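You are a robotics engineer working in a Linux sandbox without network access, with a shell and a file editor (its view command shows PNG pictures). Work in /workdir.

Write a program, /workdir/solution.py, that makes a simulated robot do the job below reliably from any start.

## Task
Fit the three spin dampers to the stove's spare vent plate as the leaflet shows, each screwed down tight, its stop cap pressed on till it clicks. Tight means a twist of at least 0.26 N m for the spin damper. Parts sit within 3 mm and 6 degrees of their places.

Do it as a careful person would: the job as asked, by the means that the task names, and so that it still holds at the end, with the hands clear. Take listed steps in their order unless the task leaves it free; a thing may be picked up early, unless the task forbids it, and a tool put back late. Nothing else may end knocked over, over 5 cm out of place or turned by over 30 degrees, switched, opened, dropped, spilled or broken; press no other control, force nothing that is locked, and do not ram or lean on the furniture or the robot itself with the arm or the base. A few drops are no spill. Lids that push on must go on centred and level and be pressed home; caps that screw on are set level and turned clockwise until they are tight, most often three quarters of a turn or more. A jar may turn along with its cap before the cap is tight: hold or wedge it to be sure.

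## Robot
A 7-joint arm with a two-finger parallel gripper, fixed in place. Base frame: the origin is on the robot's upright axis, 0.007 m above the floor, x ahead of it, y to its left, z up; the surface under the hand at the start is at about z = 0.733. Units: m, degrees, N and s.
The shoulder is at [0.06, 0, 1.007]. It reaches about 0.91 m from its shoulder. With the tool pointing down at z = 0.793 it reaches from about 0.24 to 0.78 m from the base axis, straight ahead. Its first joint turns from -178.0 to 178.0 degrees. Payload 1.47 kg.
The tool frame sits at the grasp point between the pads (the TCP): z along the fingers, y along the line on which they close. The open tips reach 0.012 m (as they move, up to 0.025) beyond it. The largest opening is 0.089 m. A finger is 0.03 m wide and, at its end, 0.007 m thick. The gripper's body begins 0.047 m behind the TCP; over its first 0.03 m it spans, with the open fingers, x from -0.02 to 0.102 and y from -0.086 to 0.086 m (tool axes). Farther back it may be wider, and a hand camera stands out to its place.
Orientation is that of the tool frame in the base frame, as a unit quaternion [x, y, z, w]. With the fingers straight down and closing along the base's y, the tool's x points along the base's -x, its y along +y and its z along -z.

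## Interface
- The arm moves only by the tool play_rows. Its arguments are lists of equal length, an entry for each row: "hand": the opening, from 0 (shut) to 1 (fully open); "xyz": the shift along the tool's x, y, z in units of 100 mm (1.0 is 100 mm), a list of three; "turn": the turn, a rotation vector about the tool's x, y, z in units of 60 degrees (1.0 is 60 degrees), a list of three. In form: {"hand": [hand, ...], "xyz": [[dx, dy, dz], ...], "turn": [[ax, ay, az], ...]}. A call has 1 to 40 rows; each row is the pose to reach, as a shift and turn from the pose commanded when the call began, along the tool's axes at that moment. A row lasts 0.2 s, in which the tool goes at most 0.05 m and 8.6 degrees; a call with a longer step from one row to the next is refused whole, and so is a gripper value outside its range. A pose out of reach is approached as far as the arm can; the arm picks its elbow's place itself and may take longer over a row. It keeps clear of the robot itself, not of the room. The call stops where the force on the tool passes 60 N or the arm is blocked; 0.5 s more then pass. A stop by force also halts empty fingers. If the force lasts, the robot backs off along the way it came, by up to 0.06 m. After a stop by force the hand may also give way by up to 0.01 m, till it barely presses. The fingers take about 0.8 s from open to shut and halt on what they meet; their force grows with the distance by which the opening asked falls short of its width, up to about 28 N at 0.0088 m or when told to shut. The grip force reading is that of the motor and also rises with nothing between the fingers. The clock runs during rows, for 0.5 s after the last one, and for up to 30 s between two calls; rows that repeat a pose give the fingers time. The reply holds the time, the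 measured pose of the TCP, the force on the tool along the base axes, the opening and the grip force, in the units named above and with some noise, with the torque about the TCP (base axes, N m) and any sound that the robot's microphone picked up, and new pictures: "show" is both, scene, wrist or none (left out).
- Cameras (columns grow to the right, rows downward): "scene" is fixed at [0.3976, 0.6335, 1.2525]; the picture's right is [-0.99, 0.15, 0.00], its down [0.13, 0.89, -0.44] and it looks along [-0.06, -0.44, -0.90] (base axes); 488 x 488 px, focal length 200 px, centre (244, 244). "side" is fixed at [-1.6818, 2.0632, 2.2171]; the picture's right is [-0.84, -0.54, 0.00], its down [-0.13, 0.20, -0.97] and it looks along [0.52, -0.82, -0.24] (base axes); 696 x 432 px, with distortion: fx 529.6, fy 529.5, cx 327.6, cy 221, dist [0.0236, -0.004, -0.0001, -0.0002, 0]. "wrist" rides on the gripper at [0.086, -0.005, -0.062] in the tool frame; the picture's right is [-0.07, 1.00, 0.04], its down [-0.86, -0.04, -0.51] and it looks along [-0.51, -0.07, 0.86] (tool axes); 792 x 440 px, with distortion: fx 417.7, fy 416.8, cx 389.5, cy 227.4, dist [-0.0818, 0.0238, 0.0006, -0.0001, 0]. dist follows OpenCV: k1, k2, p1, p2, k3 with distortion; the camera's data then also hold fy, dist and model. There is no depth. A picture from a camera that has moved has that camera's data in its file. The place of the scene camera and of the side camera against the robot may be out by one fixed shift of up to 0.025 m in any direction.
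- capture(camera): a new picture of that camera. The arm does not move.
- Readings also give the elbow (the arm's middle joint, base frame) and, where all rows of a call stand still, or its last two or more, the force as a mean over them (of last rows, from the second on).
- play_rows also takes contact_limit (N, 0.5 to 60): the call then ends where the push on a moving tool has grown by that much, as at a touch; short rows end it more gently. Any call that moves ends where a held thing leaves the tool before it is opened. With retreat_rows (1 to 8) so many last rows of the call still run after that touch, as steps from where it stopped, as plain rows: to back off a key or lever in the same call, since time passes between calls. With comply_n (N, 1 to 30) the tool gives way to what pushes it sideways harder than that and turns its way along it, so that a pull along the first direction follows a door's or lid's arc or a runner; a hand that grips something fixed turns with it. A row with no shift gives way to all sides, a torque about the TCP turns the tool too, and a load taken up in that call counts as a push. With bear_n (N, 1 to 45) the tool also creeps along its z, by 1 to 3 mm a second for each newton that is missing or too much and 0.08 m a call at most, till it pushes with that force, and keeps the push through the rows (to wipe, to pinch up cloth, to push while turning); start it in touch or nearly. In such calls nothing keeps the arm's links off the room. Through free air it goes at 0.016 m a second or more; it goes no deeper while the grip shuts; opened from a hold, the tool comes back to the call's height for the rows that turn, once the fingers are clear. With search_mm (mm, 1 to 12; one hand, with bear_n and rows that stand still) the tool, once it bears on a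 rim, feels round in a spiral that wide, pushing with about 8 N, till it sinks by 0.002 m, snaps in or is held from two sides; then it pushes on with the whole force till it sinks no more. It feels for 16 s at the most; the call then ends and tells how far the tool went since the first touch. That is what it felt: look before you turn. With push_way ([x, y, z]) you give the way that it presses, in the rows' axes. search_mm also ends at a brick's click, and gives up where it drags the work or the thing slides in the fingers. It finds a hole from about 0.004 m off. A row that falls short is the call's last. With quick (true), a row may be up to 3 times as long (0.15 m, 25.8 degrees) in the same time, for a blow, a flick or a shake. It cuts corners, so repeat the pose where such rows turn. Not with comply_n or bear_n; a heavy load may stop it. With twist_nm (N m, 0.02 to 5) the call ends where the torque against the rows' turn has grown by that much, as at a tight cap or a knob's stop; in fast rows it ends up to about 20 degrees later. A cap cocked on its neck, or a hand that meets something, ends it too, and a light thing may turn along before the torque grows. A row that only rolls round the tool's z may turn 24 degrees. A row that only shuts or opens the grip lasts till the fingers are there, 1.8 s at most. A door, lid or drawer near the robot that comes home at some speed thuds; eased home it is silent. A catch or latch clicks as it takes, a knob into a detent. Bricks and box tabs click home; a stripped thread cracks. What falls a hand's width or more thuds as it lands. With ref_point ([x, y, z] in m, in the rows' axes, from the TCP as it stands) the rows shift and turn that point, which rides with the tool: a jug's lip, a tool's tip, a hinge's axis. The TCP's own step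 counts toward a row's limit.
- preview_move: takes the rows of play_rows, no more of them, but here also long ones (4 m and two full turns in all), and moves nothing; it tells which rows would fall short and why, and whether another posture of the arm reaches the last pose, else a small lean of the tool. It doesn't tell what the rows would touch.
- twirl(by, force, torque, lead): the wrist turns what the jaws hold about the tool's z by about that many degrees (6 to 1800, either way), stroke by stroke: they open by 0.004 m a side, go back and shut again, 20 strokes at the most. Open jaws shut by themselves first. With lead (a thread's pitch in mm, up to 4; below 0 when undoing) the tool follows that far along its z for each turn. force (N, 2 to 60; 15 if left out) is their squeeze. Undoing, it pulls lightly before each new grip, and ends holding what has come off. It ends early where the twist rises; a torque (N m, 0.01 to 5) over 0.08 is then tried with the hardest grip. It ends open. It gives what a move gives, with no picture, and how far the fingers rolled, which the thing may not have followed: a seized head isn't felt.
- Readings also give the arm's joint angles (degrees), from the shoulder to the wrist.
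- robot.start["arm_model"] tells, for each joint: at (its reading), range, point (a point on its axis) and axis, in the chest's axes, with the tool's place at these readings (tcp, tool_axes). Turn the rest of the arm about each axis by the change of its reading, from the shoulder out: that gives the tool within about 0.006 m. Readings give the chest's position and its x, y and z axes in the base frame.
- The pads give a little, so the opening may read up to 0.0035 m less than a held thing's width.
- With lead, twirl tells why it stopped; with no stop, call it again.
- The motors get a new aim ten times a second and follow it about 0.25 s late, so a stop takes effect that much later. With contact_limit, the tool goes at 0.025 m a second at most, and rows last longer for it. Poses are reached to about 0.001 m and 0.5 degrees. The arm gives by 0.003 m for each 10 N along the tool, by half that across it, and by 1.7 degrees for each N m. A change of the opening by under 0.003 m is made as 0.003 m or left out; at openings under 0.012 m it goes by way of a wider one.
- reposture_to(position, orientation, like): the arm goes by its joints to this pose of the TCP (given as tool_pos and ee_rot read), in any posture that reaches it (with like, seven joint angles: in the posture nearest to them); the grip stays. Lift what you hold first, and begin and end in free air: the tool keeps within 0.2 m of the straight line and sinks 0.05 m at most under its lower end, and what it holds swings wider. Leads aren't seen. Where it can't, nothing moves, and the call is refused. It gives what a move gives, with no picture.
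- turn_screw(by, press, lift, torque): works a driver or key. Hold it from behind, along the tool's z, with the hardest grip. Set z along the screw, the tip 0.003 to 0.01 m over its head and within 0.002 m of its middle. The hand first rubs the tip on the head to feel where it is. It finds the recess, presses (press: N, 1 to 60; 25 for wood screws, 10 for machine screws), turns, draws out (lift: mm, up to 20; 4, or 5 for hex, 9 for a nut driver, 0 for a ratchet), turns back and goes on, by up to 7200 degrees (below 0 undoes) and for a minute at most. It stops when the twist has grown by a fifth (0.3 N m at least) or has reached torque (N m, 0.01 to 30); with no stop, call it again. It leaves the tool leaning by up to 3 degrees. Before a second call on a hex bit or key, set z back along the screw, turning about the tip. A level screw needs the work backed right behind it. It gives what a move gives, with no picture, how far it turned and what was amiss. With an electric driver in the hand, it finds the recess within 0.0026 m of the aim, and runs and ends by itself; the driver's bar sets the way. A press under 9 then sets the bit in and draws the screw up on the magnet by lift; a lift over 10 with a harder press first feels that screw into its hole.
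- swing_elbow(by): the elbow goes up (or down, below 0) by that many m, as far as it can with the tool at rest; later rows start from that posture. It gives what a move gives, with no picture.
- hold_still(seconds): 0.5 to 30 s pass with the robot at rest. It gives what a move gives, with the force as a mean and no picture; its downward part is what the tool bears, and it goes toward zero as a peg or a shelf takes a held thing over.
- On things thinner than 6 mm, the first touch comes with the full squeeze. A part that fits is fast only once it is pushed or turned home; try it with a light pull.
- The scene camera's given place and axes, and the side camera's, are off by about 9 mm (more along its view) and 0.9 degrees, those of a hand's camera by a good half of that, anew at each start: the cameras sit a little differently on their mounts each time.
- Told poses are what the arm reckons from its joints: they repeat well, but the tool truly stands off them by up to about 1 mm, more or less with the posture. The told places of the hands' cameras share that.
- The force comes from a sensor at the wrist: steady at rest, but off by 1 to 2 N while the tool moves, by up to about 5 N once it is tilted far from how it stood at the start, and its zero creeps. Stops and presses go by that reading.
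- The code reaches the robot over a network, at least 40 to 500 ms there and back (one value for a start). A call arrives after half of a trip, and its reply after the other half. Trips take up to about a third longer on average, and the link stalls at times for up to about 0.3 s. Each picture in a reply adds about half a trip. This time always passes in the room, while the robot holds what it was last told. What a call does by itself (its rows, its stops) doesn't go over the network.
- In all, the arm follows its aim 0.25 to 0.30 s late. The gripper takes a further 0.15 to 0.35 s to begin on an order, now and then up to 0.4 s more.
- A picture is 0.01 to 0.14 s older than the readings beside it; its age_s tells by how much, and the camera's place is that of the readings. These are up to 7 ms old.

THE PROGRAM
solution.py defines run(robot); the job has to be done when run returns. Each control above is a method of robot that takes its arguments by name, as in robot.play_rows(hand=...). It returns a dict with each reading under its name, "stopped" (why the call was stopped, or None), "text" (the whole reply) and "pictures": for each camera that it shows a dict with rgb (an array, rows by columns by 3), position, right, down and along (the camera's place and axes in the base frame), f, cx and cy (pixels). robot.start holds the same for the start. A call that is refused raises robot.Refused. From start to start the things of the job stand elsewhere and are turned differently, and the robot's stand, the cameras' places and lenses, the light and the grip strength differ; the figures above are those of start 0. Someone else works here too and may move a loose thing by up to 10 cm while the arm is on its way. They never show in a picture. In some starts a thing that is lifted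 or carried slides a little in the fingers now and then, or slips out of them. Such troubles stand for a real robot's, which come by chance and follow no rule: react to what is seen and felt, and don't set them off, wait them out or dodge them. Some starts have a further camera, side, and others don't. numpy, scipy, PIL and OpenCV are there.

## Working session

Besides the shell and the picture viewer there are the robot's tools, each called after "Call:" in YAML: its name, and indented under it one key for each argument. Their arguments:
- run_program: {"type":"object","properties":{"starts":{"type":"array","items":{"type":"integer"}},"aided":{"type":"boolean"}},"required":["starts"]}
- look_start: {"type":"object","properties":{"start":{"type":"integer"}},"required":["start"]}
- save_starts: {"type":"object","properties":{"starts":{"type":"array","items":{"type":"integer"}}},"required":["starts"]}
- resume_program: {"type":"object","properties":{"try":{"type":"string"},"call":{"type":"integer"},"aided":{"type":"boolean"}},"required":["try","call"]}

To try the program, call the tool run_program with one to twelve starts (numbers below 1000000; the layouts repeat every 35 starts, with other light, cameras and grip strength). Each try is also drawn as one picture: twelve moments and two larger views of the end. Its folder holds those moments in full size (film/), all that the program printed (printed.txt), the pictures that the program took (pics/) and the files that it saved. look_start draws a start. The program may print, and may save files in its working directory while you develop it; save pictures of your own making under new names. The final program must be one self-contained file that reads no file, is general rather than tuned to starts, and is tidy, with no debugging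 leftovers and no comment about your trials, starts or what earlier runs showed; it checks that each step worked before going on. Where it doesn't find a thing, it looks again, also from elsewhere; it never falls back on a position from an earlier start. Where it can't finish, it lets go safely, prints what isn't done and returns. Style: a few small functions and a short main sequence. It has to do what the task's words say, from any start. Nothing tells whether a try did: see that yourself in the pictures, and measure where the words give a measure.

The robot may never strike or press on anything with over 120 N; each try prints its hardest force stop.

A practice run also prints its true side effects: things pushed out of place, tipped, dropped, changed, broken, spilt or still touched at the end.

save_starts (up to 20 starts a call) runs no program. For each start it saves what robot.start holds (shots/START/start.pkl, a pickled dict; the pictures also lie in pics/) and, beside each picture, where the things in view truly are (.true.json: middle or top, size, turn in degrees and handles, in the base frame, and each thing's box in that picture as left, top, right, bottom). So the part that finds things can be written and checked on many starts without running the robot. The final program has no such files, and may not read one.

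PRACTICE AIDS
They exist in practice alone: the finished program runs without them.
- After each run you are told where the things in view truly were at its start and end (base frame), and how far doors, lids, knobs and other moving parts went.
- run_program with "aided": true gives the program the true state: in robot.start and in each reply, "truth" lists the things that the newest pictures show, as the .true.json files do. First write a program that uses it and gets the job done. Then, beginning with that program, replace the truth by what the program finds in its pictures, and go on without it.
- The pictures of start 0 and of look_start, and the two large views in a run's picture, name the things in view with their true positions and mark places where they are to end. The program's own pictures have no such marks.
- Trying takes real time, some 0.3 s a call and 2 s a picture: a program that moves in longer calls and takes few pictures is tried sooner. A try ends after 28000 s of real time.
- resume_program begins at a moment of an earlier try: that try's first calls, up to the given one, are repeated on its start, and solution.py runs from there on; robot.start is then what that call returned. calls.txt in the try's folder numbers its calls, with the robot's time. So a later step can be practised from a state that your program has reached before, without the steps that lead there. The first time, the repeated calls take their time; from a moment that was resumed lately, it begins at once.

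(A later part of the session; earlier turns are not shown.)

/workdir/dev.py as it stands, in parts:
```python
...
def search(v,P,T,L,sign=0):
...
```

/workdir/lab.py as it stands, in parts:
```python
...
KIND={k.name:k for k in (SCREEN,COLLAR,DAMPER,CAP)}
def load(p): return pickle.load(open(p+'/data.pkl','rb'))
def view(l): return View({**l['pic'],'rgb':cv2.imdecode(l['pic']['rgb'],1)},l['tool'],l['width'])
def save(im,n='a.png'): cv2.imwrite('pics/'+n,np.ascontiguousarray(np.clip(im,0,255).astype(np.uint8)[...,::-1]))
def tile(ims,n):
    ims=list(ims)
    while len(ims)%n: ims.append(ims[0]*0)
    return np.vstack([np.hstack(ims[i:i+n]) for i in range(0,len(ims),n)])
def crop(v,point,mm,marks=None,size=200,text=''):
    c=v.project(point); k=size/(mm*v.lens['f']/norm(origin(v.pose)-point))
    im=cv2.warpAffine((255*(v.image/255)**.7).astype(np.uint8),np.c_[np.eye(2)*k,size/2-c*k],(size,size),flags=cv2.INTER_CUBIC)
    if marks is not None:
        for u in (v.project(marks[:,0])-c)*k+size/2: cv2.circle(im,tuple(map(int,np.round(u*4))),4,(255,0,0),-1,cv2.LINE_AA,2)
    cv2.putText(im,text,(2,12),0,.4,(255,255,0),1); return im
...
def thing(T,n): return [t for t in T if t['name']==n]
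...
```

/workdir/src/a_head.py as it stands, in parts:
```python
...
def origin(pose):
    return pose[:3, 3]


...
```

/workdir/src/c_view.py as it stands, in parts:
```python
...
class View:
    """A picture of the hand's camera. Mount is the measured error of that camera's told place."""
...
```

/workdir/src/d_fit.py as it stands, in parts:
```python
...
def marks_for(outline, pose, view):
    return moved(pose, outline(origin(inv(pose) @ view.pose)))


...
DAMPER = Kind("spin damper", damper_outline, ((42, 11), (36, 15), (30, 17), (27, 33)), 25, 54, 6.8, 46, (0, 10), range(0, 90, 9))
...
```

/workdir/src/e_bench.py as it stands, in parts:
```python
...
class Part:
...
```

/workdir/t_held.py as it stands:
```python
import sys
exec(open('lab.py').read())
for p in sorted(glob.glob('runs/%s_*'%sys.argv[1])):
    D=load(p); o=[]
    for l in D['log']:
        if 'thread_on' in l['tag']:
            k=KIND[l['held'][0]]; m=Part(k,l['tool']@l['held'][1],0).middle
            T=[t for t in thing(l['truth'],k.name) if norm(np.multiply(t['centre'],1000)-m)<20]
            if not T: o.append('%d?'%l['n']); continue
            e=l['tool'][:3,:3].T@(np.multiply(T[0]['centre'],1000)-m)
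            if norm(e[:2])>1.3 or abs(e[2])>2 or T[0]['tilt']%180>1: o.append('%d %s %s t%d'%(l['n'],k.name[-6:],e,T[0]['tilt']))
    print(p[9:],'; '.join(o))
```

Call:
run_program:
  starts: [1,8,9,33,12,5]
  aided: true

```text
start 1: the program ran to its end; ended at 1857 s after 899 calls; force stops 0; side effects: none; picture: runs/019_start1/film.png
truly, at the start (base frame, m): vent plate middle [0.484, 0.387, 0.788], turned -58.0 degrees; spark screen middle [0.583, 0.146, 0.752], turned -101.0 degrees; brass collar middle [0.31, 0.441, 0.751], turned 24.0 degrees; spark screen middle [0.657, 0.226, 0.752], turned 159.0 degrees; brass collar middle [0.423, 0.29, 0.751], turned -18.0 degrees; brass collar middle [0.446, 0.253, 0.751], turned 142.0 degrees; spin damper middle [0.174, 0.485, 0.759], turned -180.0 degrees; stop cap middle [0.373, 0.376, 0.755], turned 104.0 degrees; spin damper middle [0.345, 0.566, 0.763], turned -105.0 degrees; stop cap middle [0.288, 0.316, 0.743], turned -48.0 degrees; spin damper middle [0.277, 0.65, 0.763], turned -34.0 degrees; damper parts board middle [0.466, 0.354, 0.741], turned -49.0 degrees
truly, at the end (base frame, m): vent plate middle [0.485, 0.387, 0.788], turned -58.0 degrees; spark screen middle [0.539, 0.301, 0.777], turned 61.0 degrees; spark screen middle [0.431, 0.474, 0.777], turned 38.0 degrees; spin damper middle [0.485, 0.387, 0.794], turned -19.0 degrees; stop cap middle [0.432, 0.474, 0.829], turned 105.0 degrees; spin damper middle [0.538, 0.301, 0.794], turned 121.0 degrees; stop cap middle [0.485, 0.387, 0.829], turned -20.0 degrees; spin damper middle [0.432, 0.474, 0.794], turned 81.0 degrees; stop cap middle [0.538, 0.301, 0.829], turned -37.0 degrees; damper parts board middle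 [0.466, 0.354, 0.741], turned -49.0 degrees; damper leaflet middle [0.703, 0.513, 0.868], turned -56.0 degrees
truly, parts that move: brown mailer front wall turns from 90 (shut) to 0 (open) degrees: 0 at the start, 0 to 0 on the way, 0 at the end; brown mailer back wall turns from 90 (shut) to 0 (open) degrees: -0 at the start, -0 to -0 on the way, -0 at the end; brown mailer right inner wall turns from 90 (shut) to 0 (open) degrees: 0 at the start, 0 to 0 on the way, 0 at the end; brown mailer right outer wall turns from 90 (shut) to 0 (open) degrees: -0 at the start, -0 to -0 on the way, -0 at the end; brown mailer right front ear turns from 90 (shut) to 0 (open) degrees: -0 at the start, -0 to -0 on the way, -0 at the end; brown mailer left outer wall turns from 90 (shut) to 0 (open) degrees: -0 at the start, -0 to -0 on the way, -0 at the end; brown mailer left lid wing turns from 90 (shut) to 0 (open) degrees: 0 at the start, 0 to 0 on the way, 0 at the end; brown mailer left inner wall turns from 90 (shut) to 0 (open) degrees: 0 at the start, 0 to 0 on the way, 0 at the end
fitted 12 []

start 8: the program ran to its end; ended at 2610 s after 1236 calls; force stops 0; side effects: none; picture: runs/019_start8/film.png
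truly, at the start (base frame, m): vent plate middle [0.472, 0.477, 0.796], turned -49.0 degrees; spark screen middle [0.563, 0.121, 0.76], turned -173.0 degrees; spark screen middle [0.481, 0.204, 0.757], turned 180.0 degrees; spark screen middle [0.651, 0.182, 0.76], turned -165.0 degrees; brass collar middle [0.41, 0.325, 0.76], turned -150.0 degrees; spin damper middle [0.146, 0.641, 0.771], turned -140.0 degrees; spin damper middle [0.338, 0.65, 0.771], turned 115.0 degrees; stop cap middle [0.391, 0.346, 0.763], turned 158.0 degrees; spin damper middle [0.184, 0.763, 0.766], turned -34.0 degrees; stop cap middle [0.401, 0.249, 0.751], turned -54.0 degrees
truly, at the end (base frame, m): vent plate middle [0.473, 0.476, 0.796], turned -49.0 degrees; spin damper middle [0.538, 0.402, 0.802], turned -104.0 degrees; stop cap middle [0.407, 0.551, 0.836], turned -153.0 degrees; spin damper middle [0.407, 0.551, 0.802], turned -56.0 degrees; stop cap middle [0.538, 0.402, 0.836], turned -101.0 degrees; spin damper middle [0.473, 0.476, 0.802], turned -5.0 degrees; stop cap middle [0.473, 0.476, 0.836], turned -28.0 degrees; damper parts board middle [0.428, 0.456, 0.749], turned -50.0 degrees; damper leaflet middle [0.568, 0.741, 0.876], turned -45.0 degrees
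fitted 12 ['the robot refused a move (it found', 'the robot refused a move (it found', 'the robot refused a move (it found', 'the robot refused a move (it found', 'the robot refused a move (it found', 'the robot refused a move (it found']

start 9: the program ran to its end; ended at 1986 s after 937 calls; force stops 0; side effects: none; picture: runs/019_start9/film.png
truly, at the start (base frame, m): vent plate middle [0.466, 0.448, 0.785], turned -50.0 degrees; spark screen middle [0.617, 0.145, 0.749], turned -88.0 degrees; brass collar middle [0.252, 0.421, 0.737], turned 112.0 degrees; spark screen middle [0.665, 0.304, 0.749], turned 69.0 degrees; brass collar middle [0.322, 0.42, 0.749], turned 99.0 degrees; spark screen middle [0.729, 0.18, 0.738], turned 170.0 degrees; brass collar middle [0.321, 0.449, 0.749], turned 43.0 degrees; spin damper middle [0.25, 0.536, 0.76], turned 149.0 degrees; stop cap middle [0.456, 0.316, 0.752], turned 84.0 degrees; spin damper middle [0.337, 0.634, 0.76], turned -63.0 degrees; stop cap middle [0.377, 0.307, 0.74], turned 161.0 degrees; spin damper middle [0.117, 0.667, 0.756], turned -171.0 degrees; stop cap middle [0.265, 0.477, 0.752], turned -74.0 degrees; damper parts board middle [0.434, 0.446, 0.738], turned -44.0 degrees
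truly, at the end (base frame, m): vent plate middle [0.465, 0.447, 0.785], turned -51.0 degrees; spark screen middle [0.528, 0.369, 0.774], turned 30.0 degrees; spark screen middle [0.403, 0.524, 0.774], turned 130.0 degrees; spin damper middle [0.402, 0.525, 0.791], turned 75.0 degrees; stop cap middle [0.528, 0.369, 0.825], turned 114.0 degrees; spin damper middle [0.528, 0.369, 0.791], turned -64.0 degrees; stop cap middle [0.465, 0.447, 0.825], turned 133.0 degrees; spin damper middle [0.465, 0.447, 0.791], turned -54.0 degrees; stop cap middle [0.402, 0.525, 0.825], turned -147.0 degrees; damper parts board middle [0.434, 0.446, 0.738], turned -44.0 degrees; damper leaflet middle [0.592, 0.671, 0.865], turned -36.0 degrees
truly, parts that move: brown mailer right outer wall turns from 90 (shut) to 0 (open) degrees: -0 at the start, -0 to -0 on the way, -0 at the end; brown mailer front wall turns from 90 (shut) to 0 (open) degrees: 0 at the start, 0 to 0 on the way, 0 at the end; brown mailer right inner wall turns from 90 (shut) to 0 (open) degrees: 0 at the start, 0 to 0 on the way, 0 at the end; brown mailer back wall turns from 90 (shut) to 0 (open) degrees: -0 at the start, -0 to -0 on the way, -0 at the end; brown mailer left outer wall turns from 90 (shut) to 0 (open) degrees: -0 at the start, -0 to -0 on the way, -0 at the end; brown mailer lid turns from 90 (shut) to 0 (open) degrees: -0 at the start, -0 to -0 on the way, -0 at the end; brown mailer left lid wing turns from 90 (shut) to 0 (open) degrees: 0 at the start, 0 to 0 on the way, 0 at the end; brown mailer left inner wall turns from 90 (shut) to 0 (open) degrees: 0 at the start, 0 to 0 on the way, 0 at the end
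fitted 12 []

start 33: the program ran to its end; ended at 2006 s after 980 calls; force stops 0; side effects: none; picture: runs/019_start33/film.png
truly, at the start (base frame, m): vent plate middle [0.45, 0.385, 0.806], turned -51.0 degrees; spark screen middle [0.485, 0.157, 0.766], turned 107.0 degrees; spark screen middle [0.569, 0.085, 0.766], turned -175.0 degrees; brass collar middle [0.427, 0.242, 0.766], turned -24.0 degrees; spark screen middle [0.652, 0.155, 0.766], turned 34.0 degrees; spin damper middle [0.142, 0.519, 0.778], turned 118.0 degrees; stop cap middle [0.362, 0.256, 0.77], turned 91.0 degrees; spin damper middle [0.281, 0.576, 0.778], turned 119.0 degrees; stop cap middle [0.28, 0.301, 0.759], turned 113.0 degrees; spin damper middle [0.172, 0.693, 0.773], turned 69.0 degrees; stop cap middle [0.318, 0.258, 0.758], turned 178.0 degrees; damper parts board middle [0.403, 0.359, 0.755], turned -50.0 degrees
truly, at the end (base frame, m): vent plate middle [0.452, 0.386, 0.806], turned -51.0 degrees; spark screen middle [0.382, 0.472, 0.794], turned 103.0 degrees; spark screen middle [0.522, 0.3, 0.794], turned -131.0 degrees; spark screen middle [0.453, 0.386, 0.794], turned 50.0 degrees; spin damper middle [0.521, 0.3, 0.812], turned -180.0 degrees; stop cap middle [0.521, 0.3, 0.85], turned 174.0 degrees; spin damper middle [0.383, 0.471, 0.812], turned 52.0 degrees; stop cap middle [0.452, 0.386, 0.85], turned -92.0 degrees; spin damper middle [0.452, 0.386, 0.812], turned 102.0 degrees; stop cap middle [0.383, 0.471, 0.85], turned 119.0 degrees; damper parts board middle [0.404, 0.36, 0.755], turned -50.0 degrees; damper leaflet middle [0.623, 0.524, 0.882], turned -64.0 degrees
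truly, parts that move: brown mailer front wall turns from 90 (shut) to 0 (open) degrees: 0 at the start, 0 to 0 on the way, 0 at the end; brown mailer left outer wall turns from 90 (shut) to 0 (open) degrees: -0 at the start, -0 to -0 on the way, -0 at the end; brown mailer left inner wall turns from 90 (shut) to 0 (open) degrees: -0 at the start, -0 to -0 on the way, -0 at the end
fitted 12 ['the part slipped out of the finger']

start 12: the program ran to its end; ended at 2395 s after 1083 calls; force stops 0; side effects: none; picture: runs/019_start12/film.png
truly, at the start (base frame, m): vent plate middle [0.407, 0.425, 0.803], turned -59.0 degrees; spark screen middle [0.486, 0.186, 0.765], turned 176.0 degrees; brass collar middle [0.219, 0.481, 0.765], turned -145.0 degrees; spark screen middle [0.562, 0.231, 0.765], turned 19.0 degrees; brass collar middle [0.28, 0.344, 0.753], turned 141.0 degrees; spark screen middle [0.642, 0.136, 0.765], turned 33.0 degrees; brass collar middle [0.248, 0.385, 0.753], turned -72.0 degrees; spin damper middle [0.129, 0.523, 0.773], turned -178.0 degrees; stop cap middle [0.354, 0.25, 0.757], turned 164.0 degrees; spin damper middle [0.248, 0.578, 0.776], turned 150.0 degrees; stop cap middle [0.314, 0.36, 0.768], turned -20.0 degrees; spin damper middle [0.102, 0.669, 0.774], turned 127.0 degrees; stop cap middle [0.396, 0.158, 0.757], turned -121.0 degrees; damper parts board middle [0.396, 0.391, 0.754], turned -52.0 degrees
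truly, at the end (base frame, m): vent plate middle [0.4, 0.421, 0.803], turned -60.0 degrees; spark screen middle [0.347, 0.514, 0.792], turned 145.0 degrees; spark screen middle [0.454, 0.329, 0.792], turned 129.0 degrees; spark screen middle [0.4, 0.421, 0.792], turned 1.0 degrees; spin damper middle [0.4, 0.421, 0.81], turned -169.0 degrees; spin damper middle [0.347, 0.513, 0.81], turned 107.0 degrees; stop cap middle [0.347, 0.513, 0.847], turned -13.0 degrees; spin damper middle [0.454, 0.329, 0.81], turned 143.0 degrees; stop cap middle [0.4, 0.421, 0.847], turned -73.0 degrees; damper parts board middle [0.396, 0.391, 0.754], turned -52.0 degrees; damper leaflet middle [0.545, 0.665, 0.881], turned -42.0 degrees
truly, parts that move: brown mailer left front ear turns from 90 (shut) to 0 (open) degrees: -0 at the start, -0 to -0 on the way, -0 at the end; brown mailer left outer wall turns from 90 (shut) to 0 (open) degrees: -0 at the start, -0 to -0 on the way, -0 at the end; brown mailer left inner wall turns from 90 (shut) to 0 (open) degrees: -0 at the start, -0 to -0 on the way, -0 at the end; brown mailer front wall turns from 90 (shut) to 0 (open) degrees: 0 at the start, 0 to 0 on the way, 0 at the end; brown mailer back wall turns from 90 (shut) to 0 (open) degrees: -0 at the start, -0 to -0 on the way, -0 at the end
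fitted 12 ['the part slipped out of the finger', 'the robot refused a move (it found', 'the robot refused a move (it found']

start 5: the program ran to its end; ended at 2029 s after 938 calls; force stops 0; side effects: none; picture: runs/019_start5/film.png
truly, at the start (base frame, m): vent plate middle [0.481, 0.458, 0.803], turned -50.0 degrees; spark screen middle [0.582, 0.15, 0.766], turned -118.0 degrees; spark screen middle [0.63, 0.283, 0.766], turned -148.0 degrees; brass collar middle [0.337, 0.367, 0.758], turned 28.0 degrees; spark screen middle [0.727, 0.231, 0.766], turned -8.0 degrees; brass collar middle [0.344, 0.404, 0.766], turned 130.0 degrees; spin damper middle [0.185, 0.507, 0.773], turned -22.0 degrees; stop cap middle [0.436, 0.305, 0.769], turned 35.0 degrees; spin damper middle [0.333, 0.606, 0.777], turned 120.0 degrees; stop cap middle [0.42, 0.282, 0.758], turned -13.0 degrees; spin damper middle [0.22, 0.693, 0.777], turned 134.0 degrees; stop cap middle [0.502, 0.278, 0.769], turned -113.0 degrees; damper parts board middle [0.449, 0.424, 0.755], turned -46.0 degrees
truly, at the end (base frame, m): vent plate middle [0.469, 0.45, 0.802], turned -51.0 degrees; spark screen middle [0.469, 0.45, 0.791], turned 168.0 degrees; spark screen middle [0.406, 0.529, 0.791], turned 151.0 degrees; spark screen middle [0.532, 0.37, 0.791], turned -8.0 degrees; spin damper middle [0.469, 0.45, 0.809], turned -36.0 degrees; stop cap middle [0.532, 0.37, 0.844], turned 105.0 degrees; spin damper middle [0.406, 0.529, 0.809], turned 157.0 degrees; stop cap middle [0.469, 0.45, 0.844], turned -93.0 degrees; spin damper middle [0.532, 0.37, 0.809], turned -75.0 degrees; stop cap middle [0.406, 0.529, 0.844], turned -114.0 degrees; damper parts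 board middle [0.449, 0.424, 0.755], turned -46.0 degrees; damper leaflet middle [0.62, 0.677, 0.882], turned -40.0 degrees
truly, parts that move: brown mailer left outer wall turns from 90 (shut) to 0 (open) degrees: -0 at the start, -0 to -0 on the way, -0 at the end; brown mailer left front ear turns from 90 (shut) to 0 (open) degrees: -0 at the start, -0 to -0 on the way, -0 at the end; brown mailer front wall turns from 90 (shut) to 0 (open) degrees: 0 at the start, 0 to 0 on the way, 0 at the end; brown mailer right outer wall turns from 90 (shut) to 0 (open) degrees: -0 at the start, -0 to -0 on the way, -0 at the end; brown mailer left back ear turns from 90 (shut) to 0 (open) degrees: 0 at the start, 0 to 0 on the way, 0 at the end; brown mailer back wall turns from 90 (shut) to 0 (open) degrees: -0 at the start, -0 to -0 on the way, -0 at the end; brown mailer left inner wall turns from 90 (shut) to 0 (open) degrees: -0 at the start, -0 to -0 on the way, -0 at the end
fitted 12 ['the stop cap does not sit right on']
```

```bash
cd /workdir; python lg.py 019; python t_held.py 019; for s in 12 5; do grep "<follow_plate" runs/019_start$s/log.txt | awk '$4>1.5 || $4=="None"{printf "%s:%s ", $1, $4}'; echo; done; grep -h "SETBACK.*refused" runs/019_start8/log.txt | head -2 | cut -c1-400
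```

```text
start1 795 search; 826 lean80
start5 230 lean45; 888 search; 898 !stop cap does not sit right on its stud
start8 235 lean35; 326 search; 607 lean25; 648 search; 863 search; 900 lean45; 928 lean80; 941 !robot refused a move (it found no way th; 941 !robot refused a move (it found no way th; 972 lean80; 985 !robot refused a move (it found no way th; 985 !robot refused a move (it found no way th; 1016 lean80; 1029 !robot refused a move (it found no way th; 1029 !robot refused a move (it found no way th; 1060 lean80; 1073 !robot refused a move (it found no way th; 1073 !robot refused a move (it found no way th; 1104 lean80; 1117 !robot refused a move (it found no way th; 1117 !robot refused a move (it found no way th; 1148 lean85; 1196 search
start9 829 lean170; 859 lean80
start12 634 !part slipped out of fingers; 681 search; 932 lean170; 944 !robot refused a move (it found no way th; 944 !robot refused a move (it found no way th; 973 lean170; 1003 lean85
start33 232 lean100; 319 !part slipped out of fingers; 610 lean5; 844 search; 878 lean125; 906 lean30
start1 128 screen [ 0.  -0.4  0.2] t2
start12 679 damper [1.6 0.2 4. ] t2
start33 363 damper [-0.  0.  4.] t0; 649 damper [-1.2 -0.2  4.6] t0
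start5 318 damper [ 0.5 -0.4  4.4] t0; 624 damper [-0.6 -0.2  4.5] t0
start8 324 damper [-0.1 -0.7 -2.1] t1
start9 
691:2.796 843:2.300 873:2.381 925:4.604 1080:3.309 
814:4.112 865:2.375 898:None 911:None 911:9.769 937:3.368 
 941 2083   !!SETBACK set_down the robot refused a move (it found no way there; nothing moved)
 941 2083   !!SETBACK set_down the robot refused a move (it found no way there; nothing moved)
```

```bash
cd /workdir && python lg.py 019 12 626 636 | cut -c1-140; python lg.py 019 12 660 692 q| cut -c1-150; echo; python lg.py 019 33 314 320| cut -c1-140;  python lg.py 019 33 335 364 q| cut -c1-140
```

```text
626 ~ [100.9 532.5 936.] j7 150 F [0. -0.1 -0.3] Tz 0.01 w 68.5
627 ~ repo [93.5 530.1 935.6] j7 92 F [-0.1 0.2 -0.2] Tz 0.0 w 68.5
628 ~ [93.6 529.5 885.6] j7 93 F [0.2 -0.2 0.1] Tz 0.02 w 68.5
629 ~ {cl: 8} [93.2 529.9 836.3] j7 95 F [0.1 -0.2 -0.1] Tz 0.02 w 68.5
630 <refine [-0.5 -0.1]
630 <agreement 0.682
631 ~ {cl: 6} [96.5 531.8 814.7] j7 96 F [0. -0.2 0.1] Tz 0.01 w 68.5
632 ~ {cl: 6} [98.3 533.1 796.7] j7 96 F [0.3 -0.3 0.] Tz 0.02 w 68.5
633 ~ [98.3 533.3 797.1] j7 96 F [0.2 -0.5 0.4] Tz 0.01 w 54.8
634 ~ [98. 533.7 824.5] j7 95 F [0. -0.4 -0.2] Tz -0.01 w 30.4 stopped in row 5: the held thing left the tool
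634 !!SETBACK pick the part slipped out of the fingers
634 >recover
634 >set_down
635 ~ [98.4 533.3 936.1] j7 92 F [0.1 -0.2 0.3] Tz 0.0 w 0.0
636 ~ repo [208.1 613.3 935.5] j7 0 F [0.2 -0.2 0.2] Tz 0.02 w 0.0
665 <locate damper@[101.8 537.6 770.7] t9 q0.72 err[-0.2 0.6 -0.3] tt9
665 <measure damper@[101.8 537.6 770.7] t9 q0.72 err[-0.2 0.6 -0.3] tt9
665 <choose_grip grip lean0 slant9 roll84 mid[0. -0. 26.3] w55 open69 pitch0
665 >pick damper@[101.8 537.6 770.7] t9 q0.72 err[-0.2 0.6 -0.3] tt9 grip lean0 slant9 roll84 mid[0. -0. 26.3] w55 open69 pitch0
671 <refine [-0. -0.]
671 <agreement 0.664
675 >thread_on 2
679 <refine [-0.4 -0. 0.]
679 <agreement 0.663
679 <follow_plate 0.441
680 ~ {cl: 4} [407.1 425.9 878.8] j7 75 F [0.3 -0.4 -2.3] Tz 0.01 w 54.8 stopped in row 20: FORCE
681 ~ {'bear_n': 6, 'search_mm': 4} [404.3 427.1 848.4] j7 77 F [-2.8 -5.1 4.6] Tz -0.04 w 54.8 the tool went since the first touch: [-0.0027, 0.0012,
682 ~ {cl: 4} [404.3 427.1 848.4] j7 76 F [-1.4 -3. 1.6] Tz -0.04 w 54.8 stopped in row 4: FORCE
684 >seen_on spin damper 2
691 <refine [-2.2 -1.6 -0.]
691 <agreement 0.571
691 <follow_plate 2.796
691 best damper@[404.8 427.2 817.1] t1 q0.58 err[-0.2 0.2 -0.9] tt0
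691 <settle screen@[404.5 427. 788.5] t6 q0.33 err[-0.5 1. -3.5] tt0
691 <seen_on damper@[404.8 427.2 817.1] t1 q0.58 err[-0.2 0.2 -0.9] tt0
691 >screw_down damper@[404.8 427.2 817.1] t1 q0.58 err[-0.2 0.2 -0.9] tt0 2

314 <refine [-0.2 0.1]
314 <agreement 0.723
315 ~ {cl: 6} [281.2 576.6 821.8] j7 41 F [0.2 0.2 0.8] Tz -0.02 w 70.8
316 ~ {cl: 6} [280.8 576.1 803.2] j7 41 F [0.3 0.2 0.6] Tz -0.01 w 70.8
317 ~ [280.8 576.1 803.4] j7 41 F [0.3 0.4 0.7] Tz 0.0 w 56.5
318 ~ [281.1 575.8 838.] j7 41 F [0.3 0.3 -2.] Tz -0.02 w 56.5
318 >thread_on 0
319 ~ [281.9 576.7 933.8] j7 41 F [0. 0.6 0.8] Tz -0.02 w 45.1 stopped in row 4: the held thing left the tool
319 !!SETBACK thread_on the part slipped out of the fingers
319 >recover
319 >set_down
320 ~ repo [264.8 577.4 931.9] j7 -1 F [0.4 0.2 0.6] Tz -0.01 w 0.0
340 <refine [0.1 0.1 0.]
340 <agreement 0.820
340 <follow_plate 0.173
340 plate [450.7 384.7 788.4] s 1.047 mount [2.2 0.6 -10.2] [([0.45, 0.385, 0.806], -51.0)]
340 . damper@[282.4 577.6 776.6] t2 q0.71 err[0.4 -0.4 -1.4] tt0
340 . damper@[142.5 518.7 777.4] t1 q0.71 err[0.5 -0.3 -0.6] tt0
340 . damper@[171.7 693.9 772.] t8 q0.74 err[-0.3 -0.1 -1.] tt8
340 . cap@[280.4 300.9 759.2] t135 q0.76 err[0.4 -0.1 0.2] tt135
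340 . cap@[362.1 255.9 770.1] t1 q0.79 err[0.1 -0.1 0.1] tt0
340 . cap@[317.8 257.7 758.9] t1 q0.77 err[-0.2 -0.3 0.9] tt0
340 >measure spin damper [282.4 577.6 776.6] 28.000
349 <locate damper@[282.6 577.2 777.3] t1 q0.76 err[0.6 -0.8 -0.7] tt0
349 <measure damper@[282.6 577.2 777.3] t1 q0.76 err[0.6 -0.8 -0.7] tt0
349 <choose_grip grip lean0 slant1 roll39 mid[0. -0. 26.2] w57 open71 pitch0
349 >pick damper@[282.6 577.2 777.3] t1 q0.76 err[0.6 -0.8 -0.7] tt0 grip lean0 slant1 roll39 mid[0. -0. 26.2] w57 open71 pitch0
355 <refine [-0.3 0.]
355 <agreement 0.721
359 >thread_on 0
363 <refine [0.1 0.1 -0.1]
363 <agreement 0.816
363 <follow_plate 0.293
```

```bash
cd /workdir && python lg.py 019 5 786 815 | grep -v "settle\|repo" | cut -c1-150; python lg.py 019 5 882 900 | grep -v "settle\|repo" | cut -c1-190
```

```text
786 ~ [417.2 536.2 866.2] j7 75 F [1.2 0.1 0.1] Tz 0.04 w 24.5
787 ~ [417.3 535.8 896.] j7 75 F [1.3 -0.2 -0.3] Tz 0.04 w 24.5
787 >seen_on stop cap 0
788 ~ [417.3 535.8 930.9] j7 75 F [1.4 0. -0.4] Tz 0.03 w 24.5
794 <refine [0. -0.2 -0.]
794 <agreement 0.636
794 <follow_plate 0.180
794 best cap@[417.4 535.7 845.1] t0 q0.79 err[0.4 -0.3 0.1] tt0
794 <seen_on cap@[417.4 535.7 845.1] t0 q0.79 err[0.4 -0.3 0.1] tt0
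794 >press_cap 0
795 ~ [417.6 535.4 968.9] j7 110 F [1.4 0. -0.2] Tz 0.03 w 0.0
797 ~ [417.7 535.4 888.8] j7 2 F [1.3 -0.1 0.] Tz 0.04 w 0.0
798 ~ {cl: 3} [417.7 535.6 877.5] j7 1 F [1.3 -0.1 0.4] Tz 0.04 w 0.0 stopped in row 13: FORCE
799 ~ {'bear_n': 8, 'comply_n': 2} [417.9 536. 877.3] j7 1 F [0. -1.9 7.7] Tz 0.04 w 0.0
800 ~ {'bear_n': 12, 'comply_n': 2} [417.8 536. 877.3] j7 1 F [-0.1 -1.8 11.9] Tz 0.04 w 0.0
801 ~ {'bear_n': 16, 'comply_n': 2} [417.7 535.7 877.2] j7 1 F [0.7 -0.3 14.5] Tz 0.04 w 0.0
802 ~ {'bear_n': 21, 'comply_n': 2} [417.7 535.7 877.1] j7 1 F [0. -1.3 20.9] Tz 0.04 w 0.0
803 ~ {'bear_n': 26, 'comply_n': 2} [417.5 535.7 877.1] j7 1 F [0.7 -1.6 25.5] Tz 0.04 w 0.0
804 ~ {'bear_n': 32, 'comply_n': 2} [417.5 535.6 877.] j7 1 F [0.3 -2.3 31.9] Tz 0.04 w 0.0
805 ~ {'bear_n': 38, 'comply_n': 2} [417.2 534.8 876.] j7 1 F [0.7 -1.3 37.] Tz 0.05 w 0.0 heard: snap
806 ~ [411.4 526.5 877.] j7 1 F [1.6 0.1 -0.2] Tz 0.05 w 0.0
807 ~ [411.5 526.7 877.4] j7 1 F [1.4 0. -0.1] Tz 0.04 w 88.7
807 >seen_on stop cap 0
808 ~ [411.9 527.4 896.4] j7 1 F [1.4 -0.1 -0.1] Tz 0.03 w 88.7
814 <refine [0.5 -2.7 0.8]
814 <agreement 0.666
814 <follow_plate 4.112
814 best cap@[414.6 532.9 843.9] t1 q0.76 err[-0.4 -0.1 -0.1] tt0
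814 <seen_on cap@[414.6 532.9 843.9] t1 q0.76 err[-0.4 -0.1 -0.1] tt0
814 >fit stop cap 1 0
814 >measure stop cap [435.6 305.2 769.6] 16.667
882 ~ [413.2 273.2 813.5] j7 -11 F [0.9 -0.4 -0.8] Tz 0.04 w 15.2
882 >thread_on 2
883 ~ [414. 273.1 932.7] j7 -12 F [0.8 -0.5 -0.7] Tz 0.04 w 15.2
885 ~ [469.6 458.9 888.2] j7 75 F [0.8 -0.4 -0.6] Tz 0.04 w 15.2
886 <refine [-0.3 0.1 0.1]
886 <agreement 0.592
886 <follow_plate 0.412
887 ~ {cl: 4} [469.2 459.1 872.3] j7 75 F [0.3 -0.2 -0.6] Tz 0.04 w 15.2 stopped in row 13: FORCE
888 ~ {'bear_n': 6, 'search_mm': 4} [460.2 458.1 865.4] j7 78 F [1.9 -2.6 7.2] Tz 0.02 w 15.2 the tool went since the first touch: [-0.009, -0.0015, -0.0002]
889 ~ {cl: 4} [460.5 458.1 865.5] j7 78 F [0.7 -0.6 0.] Tz 0.03 w 15.2 stopped in row 2: FORCE
890 ~ [460.5 458.1 865.5] j7 78 F [0.7 -0.3 -0.6] Tz 0.03 w 24.0
891 ~ [460.1 458.1 894.9] j7 78 F [0.8 -0.2 -0.8] Tz 0.04 w 24.5
891 >seen_on stop cap 2
892 ~ [459.4 459.1 931.1] j7 78 F [0.9 -0.4 -0.9] Tz 0.04 w 24.5
898 <refine [-0.9 -1.7 -0.2]
898 <agreement 0.401
898 <follow_plate None
898 best cap@[478.5 453.9 846.5] t6 q0.26 err[7.5 1.9 1.5] tt0
898 <seen_on None
898 !!SETBACK fit the stop cap does not sit right on its stud
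898 >recover
899 ~ [479.3 453.1 968.9] j7 110 F [0.7 -0.3 -0.8] Tz 0.04 w 24.0
900 ~ [479.3 453.1 968.9] j7 110 F [0.7 -0.3 -0.7] Tz 0.04 w 24.0
```

```bash
cd /workdir && cat > t_search.py <<'E'
import sys,re
exec(open('lab.py').read())
num=lambda l:np.array(re.search(r'\[([^\]]*)\]',l).group(1).split(),float)
for p in sorted(sum((glob.glob('runs/%s_*'%r) for r in sys.argv[2:]),[])):
    D=load(p); lines=[l for l in open(p+'/log.txt') if l.split() and l.split()[0].isdigit()]
    for l in D['log']:
        if 'thread_on' in l['tag'] and l['held']:
            k=KIND[l['held'][0]]; m=Part(k,l['tool']@l['held'][1],0).middle
            nxt=[x for x in lines if l['n']<int(x.split()[0])<l['n']+5 and '~' in x]
            s=[i for i,x in enumerate(nxt) if 'bear_n' in x]
            if not s and sys.argv[1]!='all': continue
            T=[t for t in thing(l['truth'],k.name) if norm(np.multiply(t['centre'],1000)-m)<20]
            if not T: continue
            e=np.multiply(T[0]['centre'],1000)-m
            end=[t for x in D['log'] if x['n']>l['n'] for t in thing(x['truth'],k.name) if norm((np.multiply(t['centre'],1000)-m)[:2])<20][:1]
            print(p[5:].replace('_start','/'),l['n'],k.name[-6:],'inhand',e,'t%d'%T[0]['tilt'],*(['stop at',round(origin(l['tool'])[2]-15-num(nxt[s[0]-1])[2],1),'after',num(nxt[s[0]])-origin(l['tool'])+[0,0,15],nxt[s[0]].split('touch:')[-1][:30].strip() if 'touch' in nxt[s[0]] else ''] if s else []))
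E
python t_search.py s 016 017 019; for r in 017 019; do grep -A9 ">pick.*w57\|>pick.*open71" runs/${r}_start33/log.txt | grep "w 5[0-9]" | head -2 | cut -c1-100; done
```

```text
017/1 727 op cap inhand [ 0.3 -0.7  0.6] t0 stop at -0.1 after [-0.3  0.5 -6.8] [-0.0007, -0.0001, -0.007] st
017/33 716 op cap inhand [-0.6  0.7 -0.9] t0 stop at 0.9 after [-0.5  0.3 -8.2] [-0.0003, 0.0001, -0.0074] st
019/1 793 op cap inhand [ 0.2 -1.3  0.1] t0 stop at -0.5 after [-1.3  1.7 -7.2] [-0.0022, 0.0015, -0.0076] st
019/12 679 damper inhand [ 1.4 -0.8 -4. ] t2 stop at 11.5 after [ -3.2   1.2 -41.9] [-0.0027, 0.0012, -0.0001]
019/33 842 op cap inhand [ 0.6 -0.7 -0.2] t1 stop at 1.7 after [-0.6 -0.3 -9.2] [-0.0006, -0.0005, -0.0076] s
019/5 886 op cap inhand [ 0.7  0.1 -0.7] t1 stop at 0.9 after [-9.4 -0.8 -7.8] [-0.009, -0.0015, -0.0002]
019/8 324 damper inhand [0.1 0.7 2.1] t1 stop at 16.5 after [ -3.4  -2.5 -45.3] [-0.0024, -0.0022, -0.0021]
019/8 646 damper inhand [-0.4  0.9  1.8] t0 stop at 15.4 after [ -0.8  -0.5 -45.3] [0.0, -0.0002, -0.0022]
019/8 861 op cap inhand [-0.2 -0.3  0.4] t0 stop at 0.2 after [-1.5  2.  -7.6] [-0.002, 0.0011, -0.0073] sto
019/8 1194 op cap inhand [-0.3  0.3  1.4] t1 stop at 1.9 after [-1.1 -0.8 -8.3] [-0.0006, -0.0012, 0.0] stops
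 305  540   ~ play  [282.4 576.3 804.2] j7 41 F [ 0.2 -0.7  1.9] Tz -0.02 w 56.5
 433  847   ~ play  [142.4 519.3 804.4] j7 -35 F [0.4 0.8 0.7] Tz -0.01 w 56.5
```

```bash
cd /workdir && python lg.py 019 33 357 366 | grep "~" | cut -c1-110;python lg.py 019 5 311 321 | grep "~" | cut -c1-110;  python t_search.py all 016 017 019 | grep damper | cut -c1-60 | paste - - -
cat > /tmp/t.py <<'E'
exec(open('lab.py').read())
ims=[]
for run,ns in (('019_start33',(363,500,649)),('017_start33',(300,440,570))):
    D=load('runs/'+run); View.mount=D['mount']
    for l in D['log']:
        if 'thread_on' in l['tag'] and l['held'][0]=='spin damper':
            v=view(l); P=l['tool']@l['held'][1]; ims.append(crop(v,Part(DAMPER,P).middle,130,marks_for(DAMPER.outline,P,v),400,run+' %d'%l['n']))
save(tile(ims,3))
E
python /tmp/t.py
```

```text
357 ~ {cl: 6} [282.7 577.7 803.5] j7 40 F [0.4 0.2 0.7] Tz -0.02 w 70.8
358 ~ [282.5 577.7 803.3] j7 40 F [0.3 0.3 0.7] Tz -0.01 w 56.5
359 ~ [282.6 577.4 838.8] j7 40 F [0.3 0.1 -1.9] Tz -0.01 w 56.5
360 ~ [281.9 577.2 932.2] j7 40 F [0.4 0.1 -2.3] Tz -0.02 w 56.5
361 ~ repo [380.6 469.8 932.] j7 75 F [0.1 0.1 -2.] Tz -0.03 w 56.5
362 ~ [381.1 470. 909.2] j7 75 F [0.5 0.3 -1.8] Tz -0.01 w 56.5
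364 ~ {cl: 4} [381.4 469.9 873.4] j7 75 F [0.5 0.1 -1.6] Tz -0.01 w 56.5
365 ~ {cl: 4} [381.3 469.8 853.2] j7 75 F [0.4 0.1 -1.6] Tz -0.01 w 56.5
366 ~ {cl: 4} [381.6 469.7 849.2] j7 75 F [0.7 0.4 -1.8] Tz -0.04 w 56.5 stopped in row 4: FORCE
311 ~ {cl: 6} [331.8 606.5 820.7] j7 38 F [0.3 -0.2 0.3] Tz 0.02 w 66.5
312 ~ {cl: 6} [332.5 606.4 802.3] j7 38 F [0.3 -0.2 0.2] Tz 0.02 w 66.5
313 ~ [332.4 606.4 802.6] j7 38 F [0.5 -0.2 0.2] Tz 0.02 w 52.5
314 ~ [332.4 606.7 837.8] j7 38 F [0.4 -0.1 -1.8] Tz 0.02 w 52.5
315 ~ [332.5 606.3 931.8] j7 37 F [0.2 -0.4 -2.4] Tz 0.02 w 52.5
316 ~ repo [416.2 535.3 931.9] j7 75 F [0.1 -0.4 -1.9] Tz 0.02 w 52.5
317 ~ [416.4 535.8 901.7] j7 75 F [0.3 -0.2 -1.7] Tz 0.02 w 52.5
319 ~ {cl: 4} [416.1 535.7 864.2] j7 75 F [0.3 -0.2 -1.8] Tz 0.02 w 52.5
320 ~ {cl: 4} [416.4 535.7 847.9] j7 75 F [0.4 -0.3 -1.9] Tz 0.02 w 52.5
321 ~ {cl: 4} [416. 535.9 846.8] j7 75 F [0.6 0.2 -1.9] Tz 0.02 w 52.5 stopped in row 3: FORCE
016/2 277 damper inhand [ 0.3 -0.1  0.2] t1	016/2 478 damper inhand [0.4 0.1 0.1] t1	016/2 656 damper inhand [-0.2  0.4  0.5] t1
016/26 251 damper inhand [0.4 0.7 0.5] t0	016/26 430 damper inhand [0.6 0.5 0.1] t0	016/26 610 damper inhand [ 0.   0.4 -0.2] t0
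017/1 254 damper inhand [0.3 0.4 0.2] t0	017/1 391 damper inhand [-0.3 -0.1  1. ] t1	017/1 540 damper inhand [ 1.2 -0.2  0.9] t1
017/15 372 damper inhand [0.1 0.1 1.2] t0	017/15 542 damper inhand [-0.1  0.5  1.3] t0	017/15 693 damper inhand [0.4 0.4 0.4] t0
017/24 317 damper inhand [ 0.9 -0.5 -0. ] t0	017/24 462 damper inhand [-0.3 -0.5  1.3] t1	017/24 605 damper inhand [ 0.1 -0.9  0.4] t0
017/33 310 damper inhand [-1.   0.3  0. ] t1	017/33 438 damper inhand [-0.2 -0.  -0.5] t1	017/33 589 damper inhand [-0.4 -0.   0.7] t0
019/1 287 damper inhand [ 0.8 -0.7  0.7] t0	019/1 426 damper inhand [-0.4 -0.4  0.1] t1	019/1 589 damper inhand [0.2 0.  0.2] t0
019/12 294 damper inhand [ 0.1 -0.1  0.7] t1	019/12 454 damper inhand [ 0.4 -0.2 -0.3] t1	019/12 679 damper inhand [ 1.4 -0.8 -4. ] t2 stop at 11.5 af
019/33 363 damper inhand [-0. -0. -4.] t0	019/33 495 damper inhand [ 0.5 -0.5  0.5] t1	019/33 649 damper inhand [ 0.4 -1.1 -4.6] t0
019/5 318 damper inhand [ 0.6  0.2 -4.4] t0	019/5 468 damper inhand [-0.2 -0.3  0.9] t0	019/5 624 damper inhand [-0.4  0.5 -4.5] t0
019/8 324 damper inhand [0.1 0.7 2.1] t1 stop at 16.5 after 	019/8 469 damper inhand [0.5 0.5 0.8] t0	019/8 646 damper inhand [-0.4  0.9  1.8] t0 stop at 15.4 aft
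019/9 296 damper inhand [ 0.8  0.1 -0.4] t1	019/9 437 damper inhand [ 0.8 -0.6  0.2] t0	019/9 580 damper inhand [ 0.9 -0.3  0. ] t1
```

View /workdir/pics/a.png

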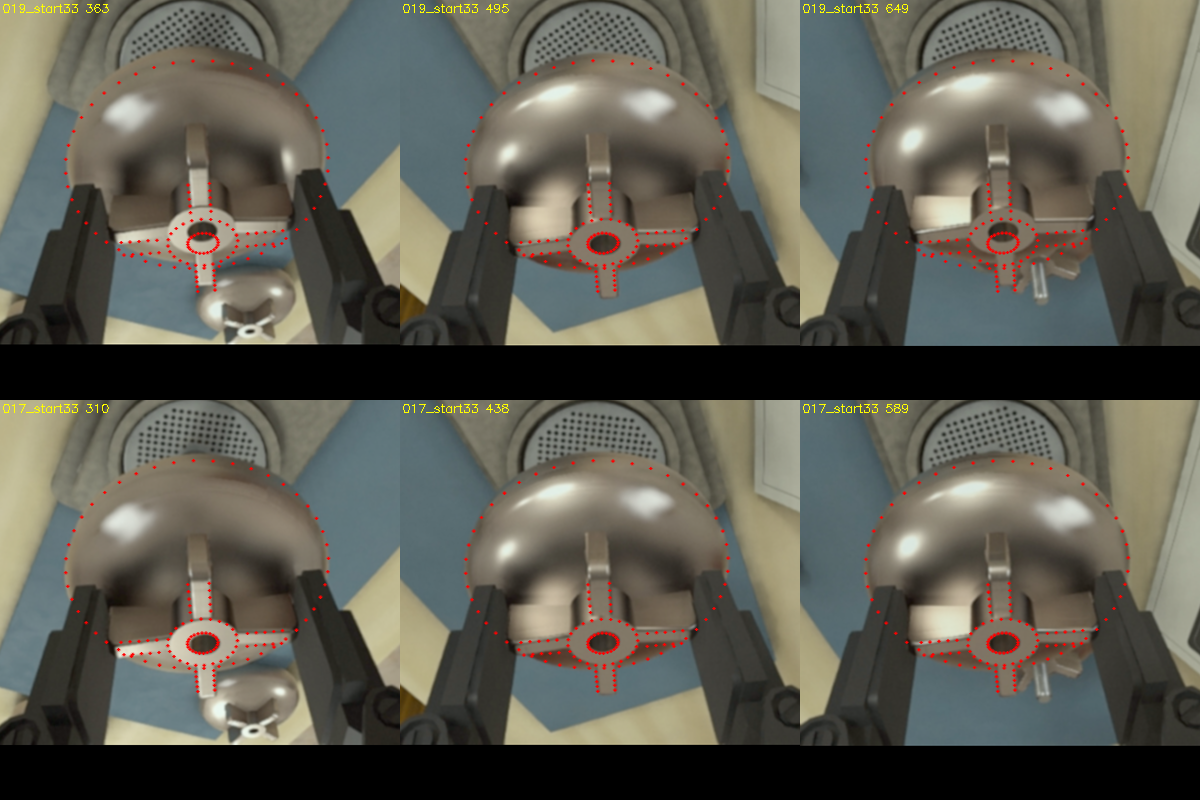

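```bash
cd /workdir
python lg.py 019 8 928 946 | cut -c1-130 | grep -v "^9[0-9]* <[rla]"; python lg.py 019 8 1148 1166 | cut -c1-130 | grep "grip\|repo"|tail -5; python lg.py 019 12 932 945 | cut -c1-130 | grep "<choose\|repo";python lg.py 019 12 973 990 | cut -c1-130 | grep "<choose\|repo"
python - <<'E'
import glob,re,numpy as np
num=lambda l:np.array(re.search(r'\[([^\]]*)\]',l).group(1).split(),float)
for p in sorted(glob.glob('/workdir/runs/019*')):
    L=[l for l in open(p+'/log.txt') if '~' in l]
    print(p[-2:],[(re.search(r"bear_n': (\d+)",l).group(1) if 'bear' in l else 0,np.round(num(L[i+1])-num(l)-[0,0,35]).tolist()) for i,l in enumerate(L) if 'snap' in l])
E
```

```text
928 <measure cap@[551.2 267.4 761.7] t88 q0.80 err[0.2 -0.6 -1.3] tt88
928 <choose_grip grip lean80 slant8 roll-5 mid[-6.5 0. 22.4] w15 open29 pitch65
928 >pick cap@[551.2 267.4 761.7] t88 q0.80 err[0.2 -0.6 -1.3] tt88 grip lean80 slant8 roll-5 mid[-6.5 0. 22.4] w15 open29 pitch65
929 ~ [547.5 265. 889.5] j7 110 F [0. -0.3 1.] Tz 0.0 w 28.8 stops so far: 2
930 ~ [547.2 265. 930.6] j7 110 F [-0.1 -0.5 0.9] Tz 0.0 w 28.8 stops so far: 2
931 ~ repo [563.6 276. 930.2] j7 -4 F [-0.2 -0.3 1.3] Tz 0.0 w 28.8 stops so far: 2
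932 ~ [563.6 276.1 880.] j7 -4 F [-0.1 -0.3 0.9] Tz 0.0 w 28.8 stops so far: 2
933 ~ {cl: 8} [563.6 276.2 822.8] j7 -4 F [0.1 -0.6 1.4] Tz -0.01 w 28.8 stops so far: 2
935 ~ {cl: 6} [561.1 274.7 800.8] j7 -4 F [0.1 -0.3 0.9] Tz 0.0 w 28.8 stops so far: 2
936 ~ {cl: 6} [559.6 272.9 783.1] j7 -4 F [0.1 -0.1 1.4] Tz 0.01 w 28.8 stops so far: 2
937 ~ [559.5 273. 783.] j7 -4 F [0.2 -0.2 1.1] Tz 0.0 w 14.8 stops so far: 2
938 ~ [559.4 272.8 818.5] j7 -4 F [-0.2 -0.5 1.3] Tz -0.01 w 14.8 stops so far: 2
938 >set_down
939 ~ [559. 272.9 969.8] j7 -4 F [-0.2 -0.3 0.8] Tz 0.01 w 14.8 stops so far: 2
940 ~ repo [555.2 266. 970.6] j7 -2 F [-0.1 -0.6 1.4] Tz 0.01 w 14.8 stops so far: 2
941 ~ repo [550.4 259. 970.6] j7 -0 F [-0.2 0. 1.1] Tz 0.0 w 14.8 stops so far: 2
941 !!SETBACK set_down the robot refused a move (it found no way there; nothing moved)
941 >recover
941 >set_down
941 !!SETBACK set_down the robot refused a move (it found no way there; nothing moved)
941 >put_back
941 >set_down
942 ~ repo [555. 266.6 957.1] j7 -2 F [-0.3 -0.5 1.2] Tz 0.01 w 14.8 stops so far: 2
943 ~ repo [559.2 273.1 944.6] j7 -4 F [-0.5 -0.4 0.9] Tz 0.0 w 14.8 stops so far: 2
944 ~ [559.4 272.8 894.4] j7 -5 F [0.1 -0.4 1.2] Tz 0.0 w 14.8 stops so far: 2
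945 ~ {cl: 8} [559.1 272.6 795.4] j7 -4 F [-0.3 -0.4 1.6] Tz 0.0 w 14.8 stops so far: 2
946 ~ {cl: 4} [559.5 273. 783.3] j7 -4 F [-0.4 -0.6 1.4] Tz 0.0 w 14.8 stops so far: 2
1151 ~ repo [561. 269.8 927.7] j7 -3 F [0. -0.5 1.5] Tz 0.0 w 29.2 stops so far: 2
1160 ~ repo [554.2 263. 970.2] j7 -1 F [0.1 -0.6 1.] Tz 0.03 w 14.8 stops so far: 2
1161 ~ repo [550.3 257.5 970.2] j7 -1 F [0.3 -0.5 0.8] Tz 0.05 w 14.8 stops so far: 2
1162 ~ repo [546.3 251.2 970.8] j7 -8 F [0.4 -0.8 1.3] Tz 0.1 w 14.8 stops so far: 2
1163 ~ repo [541.6 246.2 969.5] j7 -1 F [0. -0.1 1.2] Tz 0.06 w 14.8 stops so far: 2
932 <choose_grip grip lean170 slant10 roll122 mid[-6.9 0. 21.5] w16 open30 pitch60
935 ~ repo [393.6 141.6 937.] j7 111 F [0.7 -0.4 0.2] Tz 0.01 w 30.9
944 ~ repo [480. 174.4 972.3] j7 51 F [0.4 0.3 0.4] Tz 0.0 w 16.0
945 ~ repo [394.3 147.8 953.1] j7 112 F [0.6 0.1 0.] Tz 0.01 w 16.0
973 <choose_grip grip lean170 slant10 roll15 mid[-6.9 0. 21.5] w16 open30 pitch60
976 ~ repo [412.6 161.1 936.9] j7 13 F [0.4 -0.1 0.2] Tz -0.01 w 30.0
985 ~ repo [445.6 169.8 971.8] j7 9 F [0.5 0.2 0.3] Tz 0.0 w 16.0
986 ~ repo [485.8 179.7 971.7] j7 6 F [0.1 0.2 0.1] Tz -0.04 w 16.0
987 ~ repo [526.1 190.2 971.3] j7 2 F [0.6 0.4 0.7] Tz -0.03 w 16.0
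988 ~ repo [566.1 199.6 971.6] j7 0 F [0.6 0.4 0.7] Tz -0.01 w 16.0
t1 [('12', [-2.0, -1.0, -7.0]), ('12', [-2.0, -1.0, -8.0]), ('12', [-1.0, -2.0, -8.0])]
12 [('32', [-3.0, -7.0, -26.0]), ('38', [-7.0, -6.0, -27.0]), ('38', [-6.0, -8.0, -29.0])]
33 [('21', [-3.0, -3.0, -15.0]), ('26', [-5.0, -3.0, -18.0]), ('32', [-5.0, -5.0, -24.0])]
t5 [('38', [-6.0, -8.0, -34.0]), ('32', [-6.0, -5.0, -27.0]), ('38', [-7.0, -8.0, -32.0])]
t8 [('45', [0.0, 0.0, -0.0]), ('45', [0.0, 0.0, -1.0]), ('38', [-6.0, -7.0, -32.0])]
t9 [('38', [-6.0, -9.0, -33.0]), ('45', [-9.0, -8.0, -35.0]), ('38', [-6.0, -8.0, -31.0])]
```

```bash
cd /workdir && for s in 8 9; do grep -h "'bear_n': \(32\|38\|45\)" runs/019_start$s/log.txt | cut -c1-260 | sed "s/ *~ play//; s/, 'comply_n': 2//"; done;  python lg.py 019 12 942 946 | cut -c1-130
```

```text
 829 1866 {'bear_n': 32} [407.4 549.2 867.7] j7 2 F [-0.7 -1.4 31.8] Tz 0.01 w 0.0
 830 1868 {'bear_n': 38} [407.  549.  867.6] j7 2 F [-1.1 -2.5 38.7] Tz 0.01 w 0.0
 831 1871 {'bear_n': 45} [407.1 548.9 867.1] j7 2 F [-0.7 -0.8  3.5] Tz 0.01 w 0.0 heard: snap stops so far: 1 stopped in row 9: the arm was blocked; the commanded pose is now the measured one
 882 1968 {'bear_n': 32} [538.7 401.  867.9] j7 1 F [-2.1 -1.8 32. ] Tz 0.0 w 0.0 stops so far: 1
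 883 1971 {'bear_n': 38} [538.7 400.8 867.8] j7 0 F [-0.9 -1.1 37.4] Tz 0.0 w 0.0 stops so far: 1
 884 1974 {'bear_n': 45} [538.4 400.7 867.3] j7 1 F [-0.2 -0.4  1.9] Tz 0.0 w 0.0 heard: snap stops so far: 2 stopped in row 9: the arm was blocked; the commanded pose is now the measured one
1215 2591 {'bear_n': 32} [474.1 475.9 867.9] j7 1 F [-0.9 -1.6 31.7] Tz 0.02 w 0.0 stops so far: 2
1216 2594 {'bear_n': 38} [473.9 476.1 867.5] j7 1 F [-0.7 -2.2 39.1] Tz 0.02 w 0.0 heard: snap stops so far: 2
 759 1648 {'bear_n': 32} [401.2 525.9 858.4] j7 1 F [-1.5 -1.  32. ] Tz 0.03 w 0.0
 760 1650 {'bear_n': 38} [400.8 525.6 857.4] j7 1 F [-0.6 -1.2 37.6] Tz 0.03 w 0.0 heard: snap
 811 1744 {'bear_n': 32} [528.6 370.6 858.6] j7 1 F [-2.3 -0.9 32.3] Tz 0.04 w 0.0
 812 1746 {'bear_n': 38} [528.3 370.7 858.4] j7 1 F [-1.9 -0.6 38.4] Tz 0.03 w 0.0
 813 1749 {'bear_n': 45} [527.8 370.4 857.5] j7 1 F [-0.5 -0.3 43.7] Tz 0.04 w 0.0 heard: snap
 926 1967 {'bear_n': 32} [463.6 447.4 858.5] j7 1 F [-0.6 -0.6 31. ] Tz 0.03 w 0.0
 927 1969 {'bear_n': 38} [463.2 447.1 857.4] j7 1 F [-2.  -1.6 37.4] Tz 0.04 w 0.0 heard: snap
942 ~ [394.2 148. 812.1] j7 104 F [0.5 -0.2 0.1] Tz 0.01 w 16.0
942 >set_down
943 ~ [393.7 148.1 972.2] j7 112 F [0.4 -0.2 0.1] Tz 0.0 w 16.0
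944 ~ repo [480. 174.4 972.3] j7 51 F [0.4 0.3 0.4] Tz 0.0 w 16.0
944 !!SETBACK set_down the robot refused a move (it found no way there; nothing moved)
944 >recover
944 >set_down
944 !!SETBACK set_down the robot refused a move (it found no way there; nothing moved)
944 >put_back
944 >set_down
945 ~ repo [394.3 147.8 953.1] j7 112 F [0.6 0.1 0.] Tz 0.01 w 16.0
946 ~ [393.6 147.9 902.6] j7 110 F [0.8 0. 0.] Tz 0.02 w 16.0
```

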